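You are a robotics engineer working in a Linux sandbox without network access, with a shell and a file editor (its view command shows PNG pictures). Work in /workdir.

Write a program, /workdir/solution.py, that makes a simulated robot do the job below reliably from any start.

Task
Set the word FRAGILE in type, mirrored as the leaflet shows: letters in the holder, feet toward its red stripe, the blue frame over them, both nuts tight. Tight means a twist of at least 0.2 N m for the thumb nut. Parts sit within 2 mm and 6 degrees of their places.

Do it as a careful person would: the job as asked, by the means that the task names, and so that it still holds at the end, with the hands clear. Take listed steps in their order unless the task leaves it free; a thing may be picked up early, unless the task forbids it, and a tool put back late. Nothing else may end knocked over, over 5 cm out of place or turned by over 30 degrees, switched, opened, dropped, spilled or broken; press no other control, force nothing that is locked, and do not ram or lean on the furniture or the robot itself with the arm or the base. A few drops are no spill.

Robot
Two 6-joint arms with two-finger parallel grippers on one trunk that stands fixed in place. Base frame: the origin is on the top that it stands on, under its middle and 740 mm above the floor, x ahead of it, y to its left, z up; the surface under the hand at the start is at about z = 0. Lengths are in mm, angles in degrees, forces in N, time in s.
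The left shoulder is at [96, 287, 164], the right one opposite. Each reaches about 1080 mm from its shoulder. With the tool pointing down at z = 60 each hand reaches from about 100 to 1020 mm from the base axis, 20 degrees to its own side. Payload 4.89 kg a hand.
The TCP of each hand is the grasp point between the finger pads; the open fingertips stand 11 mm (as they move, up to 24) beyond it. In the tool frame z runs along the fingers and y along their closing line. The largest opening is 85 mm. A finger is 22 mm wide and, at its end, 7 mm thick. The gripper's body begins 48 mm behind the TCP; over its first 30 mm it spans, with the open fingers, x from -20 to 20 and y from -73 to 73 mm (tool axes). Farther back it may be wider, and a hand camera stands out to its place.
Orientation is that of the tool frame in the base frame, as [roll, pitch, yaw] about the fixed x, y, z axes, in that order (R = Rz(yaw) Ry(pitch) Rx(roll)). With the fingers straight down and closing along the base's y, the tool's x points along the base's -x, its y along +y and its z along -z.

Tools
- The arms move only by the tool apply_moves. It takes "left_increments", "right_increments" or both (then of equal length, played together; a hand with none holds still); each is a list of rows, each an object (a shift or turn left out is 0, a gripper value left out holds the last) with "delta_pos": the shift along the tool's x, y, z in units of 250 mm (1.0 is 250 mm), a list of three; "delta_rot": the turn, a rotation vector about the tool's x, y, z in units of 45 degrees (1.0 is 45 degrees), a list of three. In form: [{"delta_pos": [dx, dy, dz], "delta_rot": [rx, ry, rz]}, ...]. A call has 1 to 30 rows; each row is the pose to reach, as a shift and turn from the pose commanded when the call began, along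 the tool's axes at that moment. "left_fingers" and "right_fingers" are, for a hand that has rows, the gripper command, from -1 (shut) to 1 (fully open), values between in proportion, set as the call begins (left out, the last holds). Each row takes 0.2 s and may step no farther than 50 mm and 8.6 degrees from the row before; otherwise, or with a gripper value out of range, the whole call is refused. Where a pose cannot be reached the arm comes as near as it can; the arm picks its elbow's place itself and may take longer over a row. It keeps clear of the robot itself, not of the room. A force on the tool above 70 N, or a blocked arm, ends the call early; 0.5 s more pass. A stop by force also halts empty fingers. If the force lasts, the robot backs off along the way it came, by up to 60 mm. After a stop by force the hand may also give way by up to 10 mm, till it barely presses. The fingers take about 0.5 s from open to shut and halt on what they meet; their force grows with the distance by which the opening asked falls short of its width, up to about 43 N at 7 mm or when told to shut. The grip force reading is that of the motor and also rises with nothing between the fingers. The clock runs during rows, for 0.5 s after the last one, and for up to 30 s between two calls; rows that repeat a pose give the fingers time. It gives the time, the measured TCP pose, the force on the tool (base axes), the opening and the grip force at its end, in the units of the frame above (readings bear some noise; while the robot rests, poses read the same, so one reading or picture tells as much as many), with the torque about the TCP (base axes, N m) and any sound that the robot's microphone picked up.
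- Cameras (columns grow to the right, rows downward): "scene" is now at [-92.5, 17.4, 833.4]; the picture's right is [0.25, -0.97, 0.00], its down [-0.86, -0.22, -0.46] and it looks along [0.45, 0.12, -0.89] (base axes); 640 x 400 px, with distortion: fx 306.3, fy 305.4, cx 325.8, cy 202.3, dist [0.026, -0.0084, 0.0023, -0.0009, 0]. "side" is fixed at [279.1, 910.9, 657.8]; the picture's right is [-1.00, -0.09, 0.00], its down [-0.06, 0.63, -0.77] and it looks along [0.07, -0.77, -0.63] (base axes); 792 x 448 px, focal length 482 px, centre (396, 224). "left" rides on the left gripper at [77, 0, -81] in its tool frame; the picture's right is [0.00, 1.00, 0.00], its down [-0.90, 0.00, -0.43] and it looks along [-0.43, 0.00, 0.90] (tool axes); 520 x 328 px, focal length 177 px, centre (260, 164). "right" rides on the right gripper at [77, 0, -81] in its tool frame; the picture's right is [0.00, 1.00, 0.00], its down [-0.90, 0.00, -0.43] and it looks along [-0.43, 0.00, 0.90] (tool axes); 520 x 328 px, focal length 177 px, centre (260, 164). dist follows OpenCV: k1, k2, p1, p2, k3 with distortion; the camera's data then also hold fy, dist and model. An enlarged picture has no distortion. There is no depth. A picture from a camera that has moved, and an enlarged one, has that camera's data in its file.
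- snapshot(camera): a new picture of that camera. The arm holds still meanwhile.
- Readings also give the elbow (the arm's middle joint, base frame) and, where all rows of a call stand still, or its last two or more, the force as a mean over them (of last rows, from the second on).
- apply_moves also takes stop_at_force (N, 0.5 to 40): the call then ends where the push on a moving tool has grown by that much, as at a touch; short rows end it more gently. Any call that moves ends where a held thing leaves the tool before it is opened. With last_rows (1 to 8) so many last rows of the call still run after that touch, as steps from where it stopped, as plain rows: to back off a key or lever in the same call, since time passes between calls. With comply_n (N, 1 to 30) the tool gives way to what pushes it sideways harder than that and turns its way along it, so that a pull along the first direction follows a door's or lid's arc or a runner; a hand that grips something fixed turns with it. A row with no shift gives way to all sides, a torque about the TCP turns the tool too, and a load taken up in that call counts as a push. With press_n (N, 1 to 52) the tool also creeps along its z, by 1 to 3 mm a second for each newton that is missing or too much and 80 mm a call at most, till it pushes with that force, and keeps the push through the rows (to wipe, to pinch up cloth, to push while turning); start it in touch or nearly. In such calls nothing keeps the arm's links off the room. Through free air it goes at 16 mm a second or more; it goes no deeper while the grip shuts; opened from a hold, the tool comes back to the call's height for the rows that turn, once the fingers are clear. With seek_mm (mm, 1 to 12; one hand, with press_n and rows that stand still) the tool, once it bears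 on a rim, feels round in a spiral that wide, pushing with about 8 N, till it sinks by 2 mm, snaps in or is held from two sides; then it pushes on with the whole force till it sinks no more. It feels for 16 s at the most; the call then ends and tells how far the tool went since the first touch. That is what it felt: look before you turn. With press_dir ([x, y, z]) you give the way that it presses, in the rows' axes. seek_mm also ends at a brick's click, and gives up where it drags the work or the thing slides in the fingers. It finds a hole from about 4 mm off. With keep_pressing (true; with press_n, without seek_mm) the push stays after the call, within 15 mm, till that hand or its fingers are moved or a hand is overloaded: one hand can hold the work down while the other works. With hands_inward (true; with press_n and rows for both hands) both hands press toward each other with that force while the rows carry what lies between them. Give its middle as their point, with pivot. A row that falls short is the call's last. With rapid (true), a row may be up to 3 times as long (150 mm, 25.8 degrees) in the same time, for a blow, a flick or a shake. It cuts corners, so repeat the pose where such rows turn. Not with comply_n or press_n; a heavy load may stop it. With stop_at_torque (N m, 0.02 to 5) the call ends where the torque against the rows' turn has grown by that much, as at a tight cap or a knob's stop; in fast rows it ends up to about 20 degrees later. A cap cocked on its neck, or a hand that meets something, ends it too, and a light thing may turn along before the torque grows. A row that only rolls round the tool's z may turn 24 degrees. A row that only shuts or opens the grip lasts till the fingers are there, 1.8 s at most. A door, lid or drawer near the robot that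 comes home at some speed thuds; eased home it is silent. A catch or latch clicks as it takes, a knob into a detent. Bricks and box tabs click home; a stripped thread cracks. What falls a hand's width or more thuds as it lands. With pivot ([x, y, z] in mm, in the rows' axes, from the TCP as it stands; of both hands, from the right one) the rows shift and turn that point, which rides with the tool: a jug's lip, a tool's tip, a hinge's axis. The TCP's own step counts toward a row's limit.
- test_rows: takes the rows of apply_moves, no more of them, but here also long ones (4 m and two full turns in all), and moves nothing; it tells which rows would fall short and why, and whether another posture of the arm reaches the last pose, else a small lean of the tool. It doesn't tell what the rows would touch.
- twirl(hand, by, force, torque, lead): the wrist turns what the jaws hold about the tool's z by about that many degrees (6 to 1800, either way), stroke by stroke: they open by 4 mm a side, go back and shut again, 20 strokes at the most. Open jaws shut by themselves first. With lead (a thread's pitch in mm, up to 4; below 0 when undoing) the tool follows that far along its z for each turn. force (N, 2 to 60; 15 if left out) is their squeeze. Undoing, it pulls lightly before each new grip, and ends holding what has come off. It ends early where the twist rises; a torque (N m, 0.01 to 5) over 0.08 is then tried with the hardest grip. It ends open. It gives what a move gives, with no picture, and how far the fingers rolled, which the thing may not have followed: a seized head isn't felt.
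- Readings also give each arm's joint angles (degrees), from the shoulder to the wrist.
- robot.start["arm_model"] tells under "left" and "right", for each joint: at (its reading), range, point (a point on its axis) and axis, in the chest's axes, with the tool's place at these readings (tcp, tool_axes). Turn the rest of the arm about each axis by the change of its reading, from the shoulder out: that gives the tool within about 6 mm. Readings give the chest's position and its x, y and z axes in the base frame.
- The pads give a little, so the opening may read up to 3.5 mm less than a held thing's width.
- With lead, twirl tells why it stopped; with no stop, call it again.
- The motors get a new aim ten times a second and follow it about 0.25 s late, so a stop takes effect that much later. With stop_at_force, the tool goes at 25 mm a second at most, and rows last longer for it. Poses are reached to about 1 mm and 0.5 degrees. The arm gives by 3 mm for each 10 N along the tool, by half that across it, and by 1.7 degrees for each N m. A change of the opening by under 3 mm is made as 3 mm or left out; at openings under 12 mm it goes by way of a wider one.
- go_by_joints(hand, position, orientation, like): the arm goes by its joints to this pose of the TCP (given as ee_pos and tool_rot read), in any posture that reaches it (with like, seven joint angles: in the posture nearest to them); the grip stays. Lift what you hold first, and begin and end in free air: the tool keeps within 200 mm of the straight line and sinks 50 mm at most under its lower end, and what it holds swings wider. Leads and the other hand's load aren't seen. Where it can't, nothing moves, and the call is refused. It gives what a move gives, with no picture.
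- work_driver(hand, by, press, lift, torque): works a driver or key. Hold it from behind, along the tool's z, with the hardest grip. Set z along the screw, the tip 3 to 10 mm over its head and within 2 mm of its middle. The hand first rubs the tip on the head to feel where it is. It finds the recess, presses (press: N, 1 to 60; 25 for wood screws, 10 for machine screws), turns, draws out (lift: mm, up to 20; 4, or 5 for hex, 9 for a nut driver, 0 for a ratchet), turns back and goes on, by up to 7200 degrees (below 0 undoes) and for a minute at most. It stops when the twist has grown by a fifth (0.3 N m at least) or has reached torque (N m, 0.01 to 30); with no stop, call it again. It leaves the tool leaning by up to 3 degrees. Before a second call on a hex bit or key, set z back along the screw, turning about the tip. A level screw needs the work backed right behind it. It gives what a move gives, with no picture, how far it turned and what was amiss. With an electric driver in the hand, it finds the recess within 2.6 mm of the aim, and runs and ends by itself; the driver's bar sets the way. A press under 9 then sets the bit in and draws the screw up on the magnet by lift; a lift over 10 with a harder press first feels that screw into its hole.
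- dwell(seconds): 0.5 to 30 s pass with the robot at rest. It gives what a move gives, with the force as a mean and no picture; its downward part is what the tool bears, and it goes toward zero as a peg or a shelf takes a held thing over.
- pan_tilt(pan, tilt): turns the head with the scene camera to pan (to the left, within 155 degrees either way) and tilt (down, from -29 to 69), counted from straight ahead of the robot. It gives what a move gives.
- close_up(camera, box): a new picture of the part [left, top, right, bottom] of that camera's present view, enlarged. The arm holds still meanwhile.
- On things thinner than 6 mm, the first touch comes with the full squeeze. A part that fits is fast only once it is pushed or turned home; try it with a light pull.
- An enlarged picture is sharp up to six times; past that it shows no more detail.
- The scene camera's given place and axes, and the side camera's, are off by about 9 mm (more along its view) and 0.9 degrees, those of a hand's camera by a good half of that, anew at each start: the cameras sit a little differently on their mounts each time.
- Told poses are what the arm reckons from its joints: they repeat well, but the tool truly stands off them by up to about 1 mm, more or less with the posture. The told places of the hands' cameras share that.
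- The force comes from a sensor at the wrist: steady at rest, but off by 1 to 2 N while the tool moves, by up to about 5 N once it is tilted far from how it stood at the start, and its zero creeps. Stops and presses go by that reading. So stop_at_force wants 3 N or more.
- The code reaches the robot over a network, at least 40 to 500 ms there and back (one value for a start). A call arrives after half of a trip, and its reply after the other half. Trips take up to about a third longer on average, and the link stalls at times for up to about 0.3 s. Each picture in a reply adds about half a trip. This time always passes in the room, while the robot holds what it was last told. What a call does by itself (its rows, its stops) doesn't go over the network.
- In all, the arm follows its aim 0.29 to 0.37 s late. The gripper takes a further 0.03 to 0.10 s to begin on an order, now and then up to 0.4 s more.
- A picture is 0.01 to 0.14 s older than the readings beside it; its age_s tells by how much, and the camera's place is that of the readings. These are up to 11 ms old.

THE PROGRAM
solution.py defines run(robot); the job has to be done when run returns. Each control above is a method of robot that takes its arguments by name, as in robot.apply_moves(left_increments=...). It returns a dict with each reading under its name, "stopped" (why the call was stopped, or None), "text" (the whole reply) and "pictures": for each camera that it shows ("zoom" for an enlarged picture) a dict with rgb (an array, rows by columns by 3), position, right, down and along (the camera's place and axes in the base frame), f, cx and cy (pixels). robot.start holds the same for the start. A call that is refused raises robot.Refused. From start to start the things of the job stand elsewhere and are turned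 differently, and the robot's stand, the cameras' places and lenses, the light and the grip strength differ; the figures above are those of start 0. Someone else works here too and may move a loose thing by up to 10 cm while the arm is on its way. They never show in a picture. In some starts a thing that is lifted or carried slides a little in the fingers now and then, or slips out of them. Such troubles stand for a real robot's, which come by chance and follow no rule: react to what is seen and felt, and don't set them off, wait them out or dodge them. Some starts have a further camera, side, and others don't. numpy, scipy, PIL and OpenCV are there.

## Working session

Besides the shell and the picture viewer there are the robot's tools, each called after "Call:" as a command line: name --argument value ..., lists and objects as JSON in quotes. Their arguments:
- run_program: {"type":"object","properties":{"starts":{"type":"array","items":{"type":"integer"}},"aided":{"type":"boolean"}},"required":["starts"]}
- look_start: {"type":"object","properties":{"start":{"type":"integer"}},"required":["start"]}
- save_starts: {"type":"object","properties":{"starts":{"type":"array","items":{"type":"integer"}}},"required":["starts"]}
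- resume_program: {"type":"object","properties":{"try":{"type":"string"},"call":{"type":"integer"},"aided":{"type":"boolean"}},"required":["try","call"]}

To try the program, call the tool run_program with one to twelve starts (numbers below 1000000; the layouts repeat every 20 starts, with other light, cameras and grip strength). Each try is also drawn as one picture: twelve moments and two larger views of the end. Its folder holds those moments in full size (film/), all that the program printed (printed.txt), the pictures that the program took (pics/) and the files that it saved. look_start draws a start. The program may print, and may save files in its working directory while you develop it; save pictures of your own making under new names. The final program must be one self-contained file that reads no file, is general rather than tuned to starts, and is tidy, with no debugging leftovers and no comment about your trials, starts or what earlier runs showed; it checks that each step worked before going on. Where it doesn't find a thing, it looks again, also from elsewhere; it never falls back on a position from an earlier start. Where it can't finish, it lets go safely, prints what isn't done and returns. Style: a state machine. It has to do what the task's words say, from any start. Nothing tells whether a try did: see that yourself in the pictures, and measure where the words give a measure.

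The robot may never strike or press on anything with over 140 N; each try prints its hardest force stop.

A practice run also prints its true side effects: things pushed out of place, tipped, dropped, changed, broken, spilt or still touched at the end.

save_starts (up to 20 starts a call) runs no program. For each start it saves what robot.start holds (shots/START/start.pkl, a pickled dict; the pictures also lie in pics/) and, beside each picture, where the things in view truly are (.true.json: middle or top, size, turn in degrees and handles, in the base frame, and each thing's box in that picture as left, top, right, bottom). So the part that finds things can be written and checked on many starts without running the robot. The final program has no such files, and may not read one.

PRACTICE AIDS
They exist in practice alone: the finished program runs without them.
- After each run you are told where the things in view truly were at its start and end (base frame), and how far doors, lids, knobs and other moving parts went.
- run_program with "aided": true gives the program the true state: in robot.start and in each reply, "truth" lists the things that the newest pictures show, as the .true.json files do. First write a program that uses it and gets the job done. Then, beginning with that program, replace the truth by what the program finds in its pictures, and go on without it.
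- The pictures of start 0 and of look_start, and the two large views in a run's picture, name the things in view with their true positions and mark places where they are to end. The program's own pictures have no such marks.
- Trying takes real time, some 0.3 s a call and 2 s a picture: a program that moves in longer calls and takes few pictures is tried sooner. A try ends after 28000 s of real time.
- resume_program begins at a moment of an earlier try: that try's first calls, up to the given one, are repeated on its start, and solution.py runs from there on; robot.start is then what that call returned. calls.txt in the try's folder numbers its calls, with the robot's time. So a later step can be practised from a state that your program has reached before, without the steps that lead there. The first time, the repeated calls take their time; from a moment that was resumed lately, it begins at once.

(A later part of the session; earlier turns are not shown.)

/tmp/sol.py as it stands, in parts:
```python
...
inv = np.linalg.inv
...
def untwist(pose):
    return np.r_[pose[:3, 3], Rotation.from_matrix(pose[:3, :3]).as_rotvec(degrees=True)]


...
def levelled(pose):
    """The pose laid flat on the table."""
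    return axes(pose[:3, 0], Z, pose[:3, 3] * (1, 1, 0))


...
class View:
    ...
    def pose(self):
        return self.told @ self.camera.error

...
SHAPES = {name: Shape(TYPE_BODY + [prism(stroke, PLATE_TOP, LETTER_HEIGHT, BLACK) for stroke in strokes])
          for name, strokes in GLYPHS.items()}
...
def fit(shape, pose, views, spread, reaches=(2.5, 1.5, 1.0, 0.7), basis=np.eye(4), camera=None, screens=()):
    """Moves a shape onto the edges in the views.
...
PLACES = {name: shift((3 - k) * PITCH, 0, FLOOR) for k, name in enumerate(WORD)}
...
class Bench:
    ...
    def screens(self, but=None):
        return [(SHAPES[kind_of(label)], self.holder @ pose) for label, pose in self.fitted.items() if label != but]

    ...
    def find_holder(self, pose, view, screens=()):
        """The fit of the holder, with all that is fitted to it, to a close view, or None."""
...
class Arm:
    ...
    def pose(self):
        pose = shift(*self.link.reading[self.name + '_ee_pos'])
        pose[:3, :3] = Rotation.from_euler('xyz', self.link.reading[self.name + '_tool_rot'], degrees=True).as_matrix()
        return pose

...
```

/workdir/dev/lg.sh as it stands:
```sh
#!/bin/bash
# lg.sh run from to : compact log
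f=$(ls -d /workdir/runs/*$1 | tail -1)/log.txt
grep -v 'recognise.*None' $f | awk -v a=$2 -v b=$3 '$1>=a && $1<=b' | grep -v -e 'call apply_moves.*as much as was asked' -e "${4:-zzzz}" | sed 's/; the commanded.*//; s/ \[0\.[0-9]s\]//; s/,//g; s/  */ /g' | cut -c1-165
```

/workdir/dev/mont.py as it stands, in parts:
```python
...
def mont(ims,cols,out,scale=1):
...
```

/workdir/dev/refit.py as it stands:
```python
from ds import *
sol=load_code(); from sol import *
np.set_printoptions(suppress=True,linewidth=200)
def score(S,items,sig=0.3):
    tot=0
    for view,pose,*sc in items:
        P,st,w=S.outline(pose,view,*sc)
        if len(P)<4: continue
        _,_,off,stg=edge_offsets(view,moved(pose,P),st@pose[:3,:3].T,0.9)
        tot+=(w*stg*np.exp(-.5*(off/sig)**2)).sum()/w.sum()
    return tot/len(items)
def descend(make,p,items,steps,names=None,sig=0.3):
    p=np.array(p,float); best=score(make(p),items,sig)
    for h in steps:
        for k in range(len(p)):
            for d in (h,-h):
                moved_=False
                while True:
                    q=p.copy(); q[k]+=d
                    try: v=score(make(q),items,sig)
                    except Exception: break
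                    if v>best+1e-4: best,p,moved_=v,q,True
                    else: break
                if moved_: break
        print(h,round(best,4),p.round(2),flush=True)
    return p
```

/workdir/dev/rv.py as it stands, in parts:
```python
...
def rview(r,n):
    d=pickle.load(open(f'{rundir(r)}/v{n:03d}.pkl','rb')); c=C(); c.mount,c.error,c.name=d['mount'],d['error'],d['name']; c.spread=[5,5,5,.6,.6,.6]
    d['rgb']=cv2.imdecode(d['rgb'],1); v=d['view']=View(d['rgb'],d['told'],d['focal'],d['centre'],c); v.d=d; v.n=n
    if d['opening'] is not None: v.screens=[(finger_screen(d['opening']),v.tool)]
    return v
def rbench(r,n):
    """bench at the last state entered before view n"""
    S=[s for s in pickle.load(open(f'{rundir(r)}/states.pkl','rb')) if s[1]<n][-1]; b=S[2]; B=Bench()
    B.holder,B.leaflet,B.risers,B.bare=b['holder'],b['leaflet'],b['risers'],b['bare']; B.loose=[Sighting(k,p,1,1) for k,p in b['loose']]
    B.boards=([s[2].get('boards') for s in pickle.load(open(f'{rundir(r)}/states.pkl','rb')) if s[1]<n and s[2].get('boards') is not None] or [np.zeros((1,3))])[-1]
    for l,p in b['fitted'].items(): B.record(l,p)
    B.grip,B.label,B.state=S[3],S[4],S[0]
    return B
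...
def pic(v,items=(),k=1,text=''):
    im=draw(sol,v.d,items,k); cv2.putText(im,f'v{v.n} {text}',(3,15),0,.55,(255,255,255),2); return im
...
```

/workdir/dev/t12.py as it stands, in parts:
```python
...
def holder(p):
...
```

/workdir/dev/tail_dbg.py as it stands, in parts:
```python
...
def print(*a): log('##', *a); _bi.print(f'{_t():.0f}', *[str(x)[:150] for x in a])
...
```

```bash
cd /workdir/dev; ./lg.sh 024_start162 1130 1156 set_f; grep -h test_rows /workdir/runs/0{19,24}_start*/log.txt | cut -c1-200 | sed 's/  */ /g' | head -50
```

```text
 1130.5 resting_torque 0.292 w 24.4 roll 57
 1135.1 ## The first nut holds 0.29 N m.
 1135.1 CHOOSE first nut
 1135.1 best nut left None cost 12.3 w 25.1 grasp [282.3 -318.8 33.6 89.7 170.0] goal [140.0 -300.0 0.0 0.0 0.0]
 1135.1 INSPECT 
 1139.3 travel left [282.6 -314.8 89.3 0.0 180.0] True
 1139.3 recognise v90 [ 282. -314. 3.] -> nut [284.9 -312.2 6.1 -5.7 40.9] sh 0.90 ev 54
 1139.3 APPROACH 
 1139.3 best nut left None cost 12.8 w 25.1 grasp [285.1 -321.3 32.2 91.5 169.1] goal [140.0 -300.0 0.0 0.0 0.0]
 1145.4 travel left [285.5 -335.4 105.9 91.5 169.1] True
 1147.1 refit [90 91] nut [284.9 -312.2 6.1 -5.7 40.9] -> nut [284.4 -311.9 4.9 -8.9 39.0] sh 0.94 ev 63
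 1147.1 best nut left None cost 12.2 w 25.1 grasp [284.4 -320.2 32.1 90.1 171.0] goal [140.0 -300.0 0.0 -30.0 0.0]
 1147.1 PICK 
 1154.6 feel False to [284.4 -320.2 32.1 90.1 171.0] at [284.7 -320.3 31.9 89.8 171.0] F [-0.2 -0.5 -0.5]
 704.4 test_rows 7 left hand would fall short: row 2, 3, 4, 5, 6, 7 (row 2: the arm would meet the robot's body; short by 31.0 mm and 7.0 degrees; another posture of the arm reaches the last pose)
 884.0 test_rows 7 left hand would fall short: row 2, 3, 4, 5, 6, 7 (row 2: the arm would meet the robot's body; short by 24.0 mm and 6.0 degrees; another posture of the arm reaches the last pose)
 1040.8 test_rows 7 left hand would fall short: row 2, 3, 4, 5, 6 (row 2: the arm would meet the robot's body; short by 23.0 mm and 5.0 degrees; another posture of the arm reaches the last pose)
 1271.8 test_rows 7 left hand would fall short: row 2, 3, 4, 5, 6 (row 2: the arm would meet the robot's body; short by 21.0 mm and 5.0 degrees; another posture of the arm reaches the last pose)
 1578.4 test_rows 7 left hand would fall short: row 2, 3, 4, 5, 6, 7 (row 2: the arm would meet the robot's body; short by 25.0 mm and 6.0 degrees; another posture of the arm reaches the last pose)
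 2070.7 test_rows 7 left hand would fall short: row 2, 3, 4, 5, 6, 7 (row 2: the arm would meet the robot's body; short by 26.0 mm and 6.0 degrees; another posture of the arm reaches the last pose)
 2227.2 test_rows 7 left hand would fall short: row 2, 3, 4, 5, 6, 7 (row 2: the arm would meet the robot's body; short by 25.0 mm and 6.0 degrees; another posture of the arm reaches the last pose)
 2713.3 test_rows 7 left hand would fall short: row 2, 3, 4, 5, 6 (row 2: the arm would meet the robot's body; short by 21.0 mm and 5.0 degrees; another posture of the arm reaches the last pose)
 2884.8 test_rows 7 left hand would fall short: row 2, 3, 4, 5, 6 (row 2: the arm would meet the robot's body; short by 23.0 mm and 5.0 degrees; another posture of the arm reaches the last pose)
 3056.4 test_rows 7 left hand would fall short: row 2, 3, 4, 5, 6 (row 2: the arm would meet the robot's body; short by 23.0 mm and 5.0 degrees; another posture of the arm reaches the last pose)
 1184.8 test_rows 14 left hand would fall short: row 1 (row 1: the arm would meet the robot's body; short by 23.0 mm and 1.0 degrees; another posture of the arm reaches the last pose)
 1184.8 test_rows 14 left hand would fall short: row 1 (row 1: the arm would meet the robot's body; short by 23.0 mm and 1.0 degrees; another posture of the arm reaches the last pose)
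 1281.0 test_rows 14 left hand would fall short: row 1 (row 1: the arm would meet the robot's body; short by 23.0 mm and 1.0 degrees; another posture of the arm reaches the last pose)
 1281.0 test_rows 14 left hand would fall short: row 1 (row 1: the arm would meet the robot's body; short by 23.0 mm and 1.0 degrees; another posture of the arm reaches the last pose)
 1389.3 test_rows 14 left hand would fall short: row 1 (row 1: the arm would meet the robot's body; short by 23.0 mm and 0.0 degrees; another posture of the arm reaches the last pose)
 1389.3 test_rows 14 left hand would fall short: row 1 (row 1: the arm would meet the robot's body; short by 23.0 mm and 0.0 degrees; another posture of the arm reaches the last pose)
 1489.5 test_rows 14 left hand would fall short: row 1 (row 1: the arm would meet the robot's body; short by 23.0 mm and 0.0 degrees; another posture of the arm reaches the last pose)
 1489.5 test_rows 14 left hand would fall short: row 1 (row 1: the arm would meet the robot's body; short by 23.0 mm and 0.0 degrees; another posture of the arm reaches the last pose)
 2067.2 test_rows 9 left hand would fall short: row 2, 3, 4, 5 (row 2: the arm would meet the robot's body; short by 4.0 mm and 1.0 degrees; another posture of the arm reaches the last pose)
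 215.3 test_rows 12 left hand would fall short: row 9, 10, 11, 12 (row 9: the arm would meet the robot's body; short by 16.0 mm and 4.0 degrees; no clear posture reaches the last pose from here; i
 215.3 test_rows 12 left hand would fall short: row 12 (row 12: the arm would meet the robot's body; short by 20.0 mm and 5.0 degrees; no clear posture reaches the last pose from here; it does wit
 215.3 test_rows 16 left hand would fall short: row 16 (row 16: the arm would meet the robot's body; short by 26.0 mm and 0.0 degrees; no clear posture reaches the last pose from here; it does wit
 220.3 test_rows 7 left hand would fall short: row 6, 7 (row 6: the arm would meet the robot's body; short by 4.0 mm and 4.0 degrees; no clear posture reaches the last pose from here; it does with
 220.3 test_rows 7 left hand would fall short: row 6, 7 (row 6: the arm would meet the robot's body; short by 3.0 mm and 3.0 degrees; no clear posture reaches the last pose from here; it does with
 220.3 test_rows 16 left hand would fall short: row 15, 16 (row 15: the arm would meet the robot's body; short by 16.0 mm and 3.0 degrees; no clear posture reaches the last pose from here; it does
 969.3 test_rows 23 left hand would fall short: row 4, 5, 6, 7, 8, 9, 10, 11, 12, 13, 14, 15, 16, 17, 18, 19, 20, 21, 22, 23 (row 4: the arm would meet the robot's body; short by 28.0 mm and 6.0 d
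 1001.3 test_rows 13 left hand would fall short: row 13 (row 13: the arm would meet the robot's body; short by 29.0 mm and 2.0 degrees; no clear posture reaches the last pose from here; it does wit
 1067.8 test_rows 13 right hand would fall short: row 3, 4, 5, 6, 7, 8, 9, 10, 11, 12, 13 (row 3: the arm would meet the robot's body; short by 7.0 mm and 1.0 degrees; another posture of the arm re
 1184.5 test_rows 23 left hand would fall short: row 4, 5, 6, 7, 8, 9, 10, 11, 12, 13, 14, 15, 16, 17, 18, 19, 20, 21, 22, 23 (row 4: the arm would meet the robot's body; short by 28.0 mm and 6.0 d
 1217.6 test_rows 13 left hand would fall short: row 13 (row 13: the arm would meet the robot's body; short by 29.0 mm and 2.0 degrees; no clear posture reaches the last pose from here; it does wit
 1282.6 test_rows 15 right hand would fall short: row 3, 4, 5, 6, 7, 8, 9, 10, 11, 12, 13, 14, 15 (row 3: the arm would meet the robot's body; short by 4.0 mm and 1.0 degrees; another posture of th
 1398.6 test_rows 23 left hand would fall short: row 4, 5, 6, 7, 8, 9, 10, 11, 12, 13, 14, 15, 16, 17, 18, 19, 20, 21, 22, 23 (row 4: the arm would meet the robot's body; short by 25.0 mm and 5.0 d
 1430.6 test_rows 13 left hand would fall short: row 13 (row 13: the arm would meet the robot's body; short by 27.0 mm and 2.0 degrees; no clear posture reaches the last pose from here; it does wit
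 1503.4 test_rows 15 right hand would fall short: row 3, 4, 5, 6, 7, 8, 9, 10, 11, 12, 13, 14, 15 (row 3: the arm would meet the robot's body; short by 4.0 mm and 1.0 degrees; another posture of th
 1652.9 test_rows 23 left hand would fall short: row 4, 5, 6, 7, 8, 9, 10, 11, 12, 13, 14, 15, 16, 17, 18, 19, 20, 21, 22, 23 (row 4: the arm would meet the robot's body; short by 28.0 mm and 6.0 d
 1685.5 test_rows 13 left hand would fall short: row 13 (row 13: the arm would meet the robot's body; short by 27.0 mm and 2.0 degrees; no clear posture reaches the last pose from here; it does wit
 1756.2 test_rows 13 right hand would fall short: row 3, 4, 5, 6, 7, 8, 9, 10, 11, 12, 13 (row 3: the arm would meet the robot's body; short by 4.0 mm and 1.0 degrees; another posture of the arm re
 1885.9 test_rows 23 left hand would fall short: row 4, 5, 6, 7, 8, 9, 10, 11, 12, 13, 14, 15, 16, 17, 18, 19, 20, 21, 22, 23 (row 4: the arm would meet the robot's body; short by 27.0 mm and 6.0 d
 1918.4 test_rows 13 left hand would fall short: row 13 (row 13: the arm would meet the robot's body; short by 27.0 mm and 2.0 degrees; no clear posture reaches the last pose from here; it does wit
 2064.2 test_rows 23 left hand would fall short: row 4, 5, 6, 7, 8, 9, 10, 11, 12, 13, 14, 15, 16, 17, 18, 19, 20, 21, 22, 23 (row 4: the arm would meet the robot's body; short by 27.0 mm and 6.0 d
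 2096.4 test_rows 13 left hand would fall short: row 13 (row 13: the arm would meet the robot's body; short by 27.0 mm and 2.0 degrees; no clear posture reaches the last pose from here; it does wit
 2167.8 test_rows 13 right hand would fall short: row 4, 5, 6, 7, 8, 9, 10, 11, 12, 13 (row 4: the arm would meet the robot's body; short by 30.0 mm and 6.0 degrees; another posture of the arm reac
 2300.7 test_rows 23 left hand would fall short: row 4, 5, 6, 7, 8, 9, 10, 11, 12, 13, 14, 15, 16, 17, 18, 19, 20, 21, 22, 23 (row 4: the arm would meet the robot's body; short by 27.0 mm and 6.0 d
 2336.9 test_rows 13 left hand would fall short: row 13 (row 13: the arm would meet the robot's body; short by 27.0 mm and 2.0 degrees; no clear posture reaches the last pose from here; it does wit
 2404.1 test_rows 13 right hand would fall short: row 3, 4, 5, 6, 7, 8, 9, 10, 11, 12, 13 (row 3: the arm would meet the robot's body; short by 8.0 mm and 1.0 degrees; another posture of the arm re
 2526.7 test_rows 23 left hand would fall short: row 4, 5, 6, 7, 8, 9, 10, 11, 12, 13, 14, 15, 16, 17, 18, 19, 20, 21, 22, 23 (row 4: the arm would meet the robot's body; short by 25.0 mm and 5.0 d
 2544.1 test_rows 17 left hand would fall short: row 13, 14, 15, 16, 17 (row 13: the arm would meet the robot's body; short by 23.0 mm and 14.0 degrees; no clear posture reaches the last pose from 
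 2544.1 test_rows 19 left hand would fall short: row 12, 13, 14, 15, 16, 17, 18, 19 (row 12: the arm would meet the robot's body; short by 11.0 mm and 5.0 degrees; no clear posture reaches the last
 2544.1 test_rows 23 left hand would fall short: row 21, 22, 23 (row 21: the arm would meet the robot's body; short by 18.0 mm and 7.0 degrees; no clear posture reaches the last pose from here; it 
 2563.7 test_rows 13 left hand would fall short: row 13 (row 13: the arm would meet the robot's body; short by 27.0 mm and 2.0 degrees; no clear posture reaches the last pose from here; it does wit
```

View /workdir/start0/pics/000_side.png

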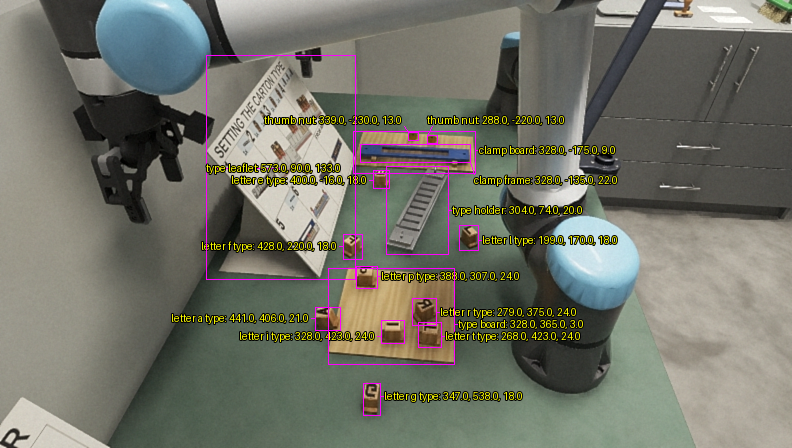

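```bash
cd /workdir/dev; ./lg.sh 024_start162 100 136 ; echo; ./lg.sh 024_start161 315 334; echo; ./lg.sh 024_start168 1725 1752; echo; grep -h '##' /workdir/runs/024_start{165,170,173,175}/log.txt | cut -c1-120 | head -40
```

```text
 102.5 travel left [293.9 87.7 106.2 91.5 180.0] True
 102.5 ALIGN E
 102.5 see_held v26 [294.4 87.5 67.9 -88.8 0.6] sh 0.89 slid [-0.8 -0.1 -0.2] -0.5d
 102.5 find_holder v26 ([296.4 16.2 0.3 -88.4 0.1] 0.81)
 102.5 INSERT E
 106.5 feel False to [293.9 88.1 62.6 91.8 179.4] at [293.7 87.6 62.0 91.7 179.6] F [0.8 0. 0. ]
 109.4 feel False to [293.9 88.1 50.1 91.8 179.4] at [294.2 87.7 52.2 91.6 179.6] F [-0.8 1.2 6. ]
 111.8 set_fingers 35.8 -> 35.6
 113.5 CHECK E
 113.5 find_holder v27 ([296.2 16.5 0.4 -88.5 0.2] 0.8)
 113.5 seated E [27] [-70.6 0.4 13.6 0.5 0.8] sh 0.80
 113.5 CHOOSE E
 113.5 best L left L cost 1.7 w 24.8 grasp [373.8 91.3 44.1 97.5 179.9] goal [295.0 64.5 14.0 -88.5 0.0]
 113.5 INSPECT 
 118.8 travel left [373.5 91.8 99.5 180.0 180.0] True
 118.8 recognise v28 [374. 91. 3.] -> L [377.0 92.4 -0.0 96.9 0.0] sh 0.81 ev 134
 118.8 APPROACH 
 118.8 best L left L cost 2.0 w 24.8 grasp [377.0 92.4 38.2 96.9 180.0] goal [295.0 64.5 14.0 -88.5 0.0]
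 124.0 travel left [377.1 92.4 113.2 96.9 180.0] True
 125.7 set_fingers 39.8 -> 39.6
 125.7 refit [28 29] L [377.0 92.4 -0.0 96.9 0.0] -> L [377.4 91.9 0.1 96.6 0.2] sh 0.79 ev 140
 125.7 best L left L cost 1.7 w 24.8 grasp [377.5 92.0 38.2 96.6 179.8] goal [295.0 64.5 14.0 -88.5 0.0]
 125.7 set_fingers 39.8 -> 39.6
 125.7 PICK 
 132.4 feel False to [377.5 92.0 38.2 96.6 179.8] at [377.6 91.9 38.6 96.6 179.7] F [ 0.1 -0.1 0.2]
 134.5 set_fingers 0 -> 0.0
 134.5 ## PICK: the fingers missed the L
 134.5 RECOVER 

 326.2 travel right [242.5 415.3 89.2 45.0 160.0] True
 326.2 recognise v49 [285. 458. 3.] -> F [287.9 461.1 -1.9 -82.7 1.4] sh 0.83 ev 133
 326.2 APPROACH 
 326.2 best F right None cost 12.9 w 24.8 grasp [288.5 456.3 35.6 97.4 163.6] goal [200.0 340.0 0.0 -60.0 0.0]
 326.2 travel right [291.1 435.4 107.6 97.4 163.6] False
 326.2 best F left None cost 13.8 w 20.6 grasp [291.9 460.7 34.9 -172.3 165.0] goal [500.0 400.0 0.0 -120.0 0.0]
 330.4 ## APPROACH: the right arm stopped: it fell short
 330.4 RECOVER 
 330.4 SURVEY 
 330.4 set_fingers 85.0 -> 85.1

 1727.4 feel False to [210.5 80.3 30.9 -60.0 140.2] at [210.3 80.6 31.1 -59.9 140.2] F [-1.7 -0.3 0.6]
 1729.0 set_fingers 0 -> 20.9
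 1729.0 CARRY 
 1736.6 travel right [200.0 120.1 96.5 -90.0 120.0] True
 1736.6 SET_DOWN 
 1736.6 see_held v431 [199.2 103.0 65.7 -0.2 5.6] sh 0.85 slid [-2.6 -0.1 -0.4] -5.5d
 1741.7 feel False to [199.9 119.8 42.8 -89.9 114.5] at [199.4 119.7 42.4 -90.1 114.5] F [ 1.6 2.8 -2.2]
 1744.7 feel True to [199.9 119.8 22.8 -89.9 114.5] at [199.7 119.8 30.0 -90.1 114.5] F [ 1.8 2.8 -1.4]
 1746.3 set_fingers 35.9 -> 36.0
 1747.5 ## SET_DOWN: the right arm stopped: it fell short
 1747.5 RECOVER 
 1747.5 set_fingers 35.6 -> 36.0
 1748.5 feel True to [199.0 195.9 64.7 -90.1 114.5] at [199.5 149.3 43.3 -90.1 114.5] F [ 1.8 2.9 -2.4]
 1751.5 feel False to [199.5 149.3 98.3 -90.1 114.5] at [200.1 149.4 98.8 -90.1 114.5] F [ 1.7 2.8 -2.6]
 1751.5 SURVEY 
 1751.5 set_fingers 85.0 -> 85.3

  174.1 ## retry L
  337.5 ## CHECK: the frame isn't in its place
  930.8 ## The first nut holds 0.26 N m.
 1499.0 ## The second nut holds 0.26 N m.
 1529.5 ## FRAGILE is set, framed and clamped.
  430.9 ## retry frame
  441.3 ## retry frame
  876.0 ## The first nut holds 0.29 N m.
 1306.9 ## The second nut holds 0.28 N m.
 1337.6 ## FRAGILE is set, framed and clamped.
  312.0 ## CARRY: the left arm stopped: stopped in row 8 (left hand): the held thing left the tool; the commanded pose i
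  402.1 ## retry frame
  418.5 ## CHECK: the frame isn't in its place
  874.2 ## The first nut holds 0.28 N m.
  890.5 ## CARRY: the right arm stopped: stopped in row 4 (right hand): the held thing left the tool; the commanded pose
 1105.4 ## SEARCH: no part that can be taken was found for: second nut
 1319.6 ## SEARCH: no part that can be taken was found for: second nut
 1570.8 ## SEARCH: no part that can be taken was found for: second nut
 1804.9 ## SEARCH: no part that can be taken was found for: second nut
 1989.2 ## INSPECT: the nut isn't where it was seen
 2216.1 ## SEARCH: no part that can be taken was found for: second nut
 2449.2 ## SEARCH: no part that can be taken was found for: second nut
 2688.3 ## SEARCH: no part that can be taken was found for: second nut
 2910.3 ## SEARCH: no part that can be taken was found for: second nut
 3137.3 ## SEARCH: no part that can be taken was found for: second nut
 3377.5 ## SEARCH: no part that can be taken was found for: second nut
 3606.5 ## SEARCH: no part that can be taken was found for: second nut
 3715.1 ## Giving up. Not done: second nut.
   78.8 ## INSPECT: the R isn't where it was seen
 1106.2 ## The second nut holds 0.25 N m.
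 1729.7 ## The first nut holds 0.26 N m.
 1764.0 ## FRAGILE is set, framed and clamped.
```

```bash
cd /workdir/dev; ./lg.sh 024_start165 318 385 set_f | grep -v -e recogn -e 'seated [A-Z] '; echo; ./lg.sh 024_start173 388 465 set_f| grep -v -e recogn -e 'seated [A-Z] '; echo;  ./lg.sh 024_start170 418 460 set_f
```

```text
 321.0 travel right [342.5 59.1 91.1 -83.8 180.0] True
 321.0 ALIGN frame
 321.0 see_held v61 [341.1 60.1 67.8 96.3 1.3] sh 0.81 slid [ 0.1 0.1 -0.2] -0.0d
 321.0 find_holder v61 ([342.7 59.6 0.8 -83.7 0.1] 0.58) [2.7s]
 324.8 see_held v62 [343.0 59.2 67.8 96.3 0.5] sh 0.76 slid [ 0.1 0.1 -0.3] 0.0d
 324.8 find_holder v62 ([342.4 59.5 0.9 -83.7 0.1] 0.57) [2.3s]
 324.8 INSERT frame
 328.6 feel False to [343.0 58.9 77.4 -83.7 178.3] at [343.2 58.8 77.5 -83.8 178.6] F [ 0.5 0.4 -2.1]
 334.3 feel False to [343.0 58.9 44.9 -83.7 178.3] at [342.6 58.9 46.6 -83.6 178.3] F [-0.1 -0.5 4.3]
 337.5 CHECK frame
 337.5 find_holder v63 ([342.5 59.1 1.4 -83.8 0.1] 0.67)
 337.5 seated frame [63] False sh 0.76
 337.5 ## CHECK: the frame isn't in its place
 337.5 RECOVER frame
 337.5 SURVEY frame
 354.4 TAKE_STOCK frame
 371.8 travel left [332.9 58.4 117.9 180.0 180.0] True
 371.8 find_holder v84 ([342.9 57.7 1.4 -83.1 0.3] 0.51) [2.5s]
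 380.4 travel left [352.4 60.1 117.9 15.0 180.0] True
 380.4 find_holder v85 ([341.4 57.6 1.6 -82.9 0.5] 0.5) [3.2s]
 380.4 holder_views [84 85] [342.1 57.6 0.0 -83.0 0.0] [6.1s]
 380.4 seated frame [84 85] [-0.1 0.2 23.1 0.3 0.2] sh 0.74
 380.4 CHOOSE frame
 380.4 best nut left first nut cost 1.4 w 25.1 grasp [382.3 -245.3 33.2 -5.4 180.0] goal [357.1 -64.5 31.0 7.0 0.0]
 380.4 INSPECT 

 389.5 travel right [259.6 72.3 91.1 -74.2 180.0] True
 389.5 ALIGN frame
 389.5 see_held v85 [258.3 72.0 68.6 106.0 0.1] sh 0.81 slid [ 0.1 0. -0.7] 0.2d
 389.5 find_holder v85 ([258.9 73.2 -0.7 -74.1 0.1] 0.7) [1.1s]
 391.7 see_held v86 [259.2 72.8 67.6 106.0 0.2] sh 0.80 slid [ 0.1 0. -0.7] 0.3d
 391.7 find_holder v86 ([258.8 72.9 -0.6 -74.2 0.2] 0.68)
 391.7 INSERT frame
 394.4 feel False to [259.9 73.5 75.1 -74.5 179.5] at [259.5 73.1 74.7 -74.2 180.0] F [-0.1 0.6 -2.5]
 400.4 feel True to [259.9 73.5 42.6 -74.5 179.5] at [259.7 73.3 48.6 -74.6 179.4] F [-0.3 0.8 -2.2]
 402.1 ## retry frame
 402.1 ALIGN frame
 402.1 see_held v87 [258.9 72.7 69.0 105.3 1.4] sh 0.84 slid [ 0.3 -0. -1.2] 1.9d
 402.1 find_holder v87 ([258.9 73.2 -0.7 -74.2 0.0] 0.69) [1.1s]
 404.4 see_held v88 [258.2 73.4 67.7 106.2 0.2] sh 0.81 slid [-0.3 0. -1.1] 2.0d
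 404.4 find_holder v88 ([258.6 73.2 -0.6 -74.3 0.1] 0.69) [1.1s]
 406.6 see_held v89 [259.8 73.0 68.4 105.7 0.4] sh 0.83 slid [ 0.2 0. -1.1] 1.9d
 406.6 find_holder v89 ([258.9 73.0 -0.5 -74.3 0.1] 0.68) [1.1s]
 406.6 INSERT frame
 409.4 feel False to [259.9 72.9 74.1 -74.3 178.2] at [260.2 73.0 73.8 -74.3 178.4] F [-0.6 0.9 -1.7]
 415.3 feel False to [259.9 72.9 41.6 -74.3 178.2] at [260.2 73.1 45.3 -74.3 178.2] F [-2.2 -1. 7.3]
 418.5 CHECK frame
 418.5 find_holder v90 ([258.6 73.0 -0.7 -74.3 0.4] 0.71)
 418.5 seated frame [90] False sh 0.71
 418.5 ## CHECK: the frame isn't in its place
 418.5 RECOVER frame
 418.5 SURVEY frame
 432.5 TAKE_STOCK frame
 449.1 travel right [249.8 70.1 118.2 -165.0 180.0] True
 449.1 find_holder v111 ([260.1 72.8 -0.5 -74.2 0.3] 0.54) [2.9s]
 458.6 travel right [270.6 75.1 118.2 15.0 180.0] True
 458.6 find_holder v112 ([259.4 71.9 -0.6 -74.3 0.4] 0.55) [2.9s]
 458.6 holder_views [111 112] [259.8 72.3 0.0 -74.2 0.0] [6.2s]
 458.6 seated frame [111 112] [-1.1 0.1 23.2 -0.1 0.1] sh 0.78
 458.6 CHOOSE frame
 458.6 best nut right first nut cost 1.3 w 25.1 grasp [320.7 -190.7 33.2 -13.4 180.0] goal [293.2 -46.1 31.0 15.8 0.0]
 458.6 INSPECT 

 420.7 see_held v72 [350.8 51.9 67.8 5.3 0.3] sh 0.66 slid [-0.7 -0.1 0.8] -0.5d
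 420.7 find_holder v72 ([350.9 51.7 0.1 5.5 0.1] 0.56) [2.3s]
 420.7 INSERT frame
 424.5 feel False to [350.1 51.6 76.9 -174.8 179.2] at [350.5 51.2 77.2 -175.1 179.0] F [-0.2 0.5 -0.7]
 429.4 feel True to [350.1 51.6 44.4 -174.8 179.2] at [350.7 51.4 53.2 -174.7 179.3] F [-0.2 0.1 -1.2]
 430.9 ## retry frame
 430.9 ALIGN frame
 430.9 see_held v73 [350.2 51.6 68.5 5.6 0.2] sh 0.67 slid [-0.7 -0.2 0.7] -0.4d
 430.9 find_holder v73 ([350.8 51.4 0.0 5.4 0.1] 0.56) [2.3s]
 430.9 INSERT frame
 435.0 feel False to [350.6 51.4 76.5 -175.0 179.2] at [350.5 51.6 76.3 -174.7 179.3] F [ 0.1 0.3 -0.7]
 439.8 feel True to [350.6 51.4 44.0 -175.0 179.2] at [350.7 51.4 53.0 -175.1 179.2] F [-0.1 0. -1.2]
 441.3 ## retry frame
 441.3 ALIGN frame
 441.3 see_held v74 [351.1 51.7 67.7 5.2 0.1] sh 0.69 slid [-0.7 -0.2 0.7] -0.5d
 441.3 find_holder v74 ([351.1 51.7 -0.3 5.3 0.1] 0.56) [2.2s]
 441.3 INSERT frame
 445.2 feel False to [350.6 51.5 76.4 -174.9 179.2] at [350.6 50.9 76.4 -174.7 179.2] F [ 0. 0.1 -1.1]
 451.0 feel False to [350.6 51.5 43.9 -174.9 179.2] at [350.7 51.2 46.7 -174.7 179.1] F [-1.6 -1.6 6.2]
 454.4 CHECK frame
 454.4 find_holder v75 ([350.8 51.9 0.3 5.2 0.2] 0.58) [1.7s]
 454.4 seated frame [75] [0.6 0.4 24.3 0.2 0.5] sh 0.65
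 454.4 CHOOSE frame
 454.4 best nut right second nut cost 1.6 w 25.1 grasp [378.3 -232.0 33.2 149.2 180.0] goal [228.3 40.8 31.0 65.2 0.0]
 454.4 INSPECT 
 459.1 travel right [377.6 -231.5 88.4 -120.0 180.0] True
 459.1 recognise v76 [ 378. -232. 3.] -> nut [375.2 -231.3 6.0 12.7 0.0] sh 0.92 ev 68
 459.1 APPROACH 
 459.1 best nut right first nut cost 1.6 w 25.1 grasp [375.1 -231.3 33.1 -122.3 180.0] goal [473.3 63.0 31.0 35.2 0.0]
```

```bash
cd /workdir/dev; cat > t35.py <<'E'
from rv import *
ims=[]
for r,n in (('024_start165',63),('024_start173',90),('024_start170',75),('024_start170',72)):
    v=rview(r,n); B=rbench(r,n)
    pl=B.holder@PLACES['frame']
    f=B.find_holder(B.holder,v,[(SHAPES['frame'],pl)]); B.holder=levelled(f.pose); pl=B.holder@PLACES['frame']
    g=fit(SHAPES['frame'],pl,[v],(1.5,1.5,1.2,.7,.7,2),screens=B.screens()+[(SHAPES['holder'],B.holder)])
    print(r,untwist(inv(pl)@g.pose).round(2),g.share,untwist(inv(f.pose@PLACES['frame'])@g.pose).round(2),[(t['name'],t['centre'],t['yaw'],t['tilt']) for t in v.d['truth'] if t['name'] in('clamp frame','type holder')])
    ims.append(pic(v,[(SHAPES['frame'],g.pose)],2))
mont(ims,2,'/tmp/v/a.png')
E
rm -f /tmp/v/a.png; OMP_NUM_THREADS=1 python t35.py
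```

```text
024_start165 [-0.94 -0.06  2.54 -0.16 -1.28  0.1 ] 0.7628943461440767 [-0.92 -0.11  1.13 -0.03 -1.24  0.1 ] [('type holder', [343.0, 58.0, 20.0], -84.0, 0), ('clamp frame', [343.0, 59.0, 27.0], 96.0, 0)]
024_start173 [-0.48  0.7  -1.61  0.44  0.52  0.02] 0.7120052412649801 [-0.5   0.53 -0.9   0.88  0.49  0.02] [('type holder', [260.0, 73.0, 20.0], -74.0, 0), ('clamp frame', [260.0, 74.0, 27.0], 106.0, 0)]
024_start170 [ 0.65  0.4   1.34 -0.17  0.44  0.17] 0.6488994400342165 [ 0.65  0.47  0.99 -0.34  0.45  0.17] [('type holder', [351.0, 51.0, 20.0], 5.0, 0), ('clamp frame', [351.0, 52.0, 27.0], 5.0, 0)]
024_start170 [-0.14 -0.51 -0.63 -0.25  0.44  0.12] 0.19167299767192023 [-0.18 -0.53 -0.61 -0.22  0.34  0.12] [('type holder', [351.0, 51.0, 20.0], 5.0, 0), ('clamp frame', [351.0, 52.0, 72.0], 5.0, 0)]
```

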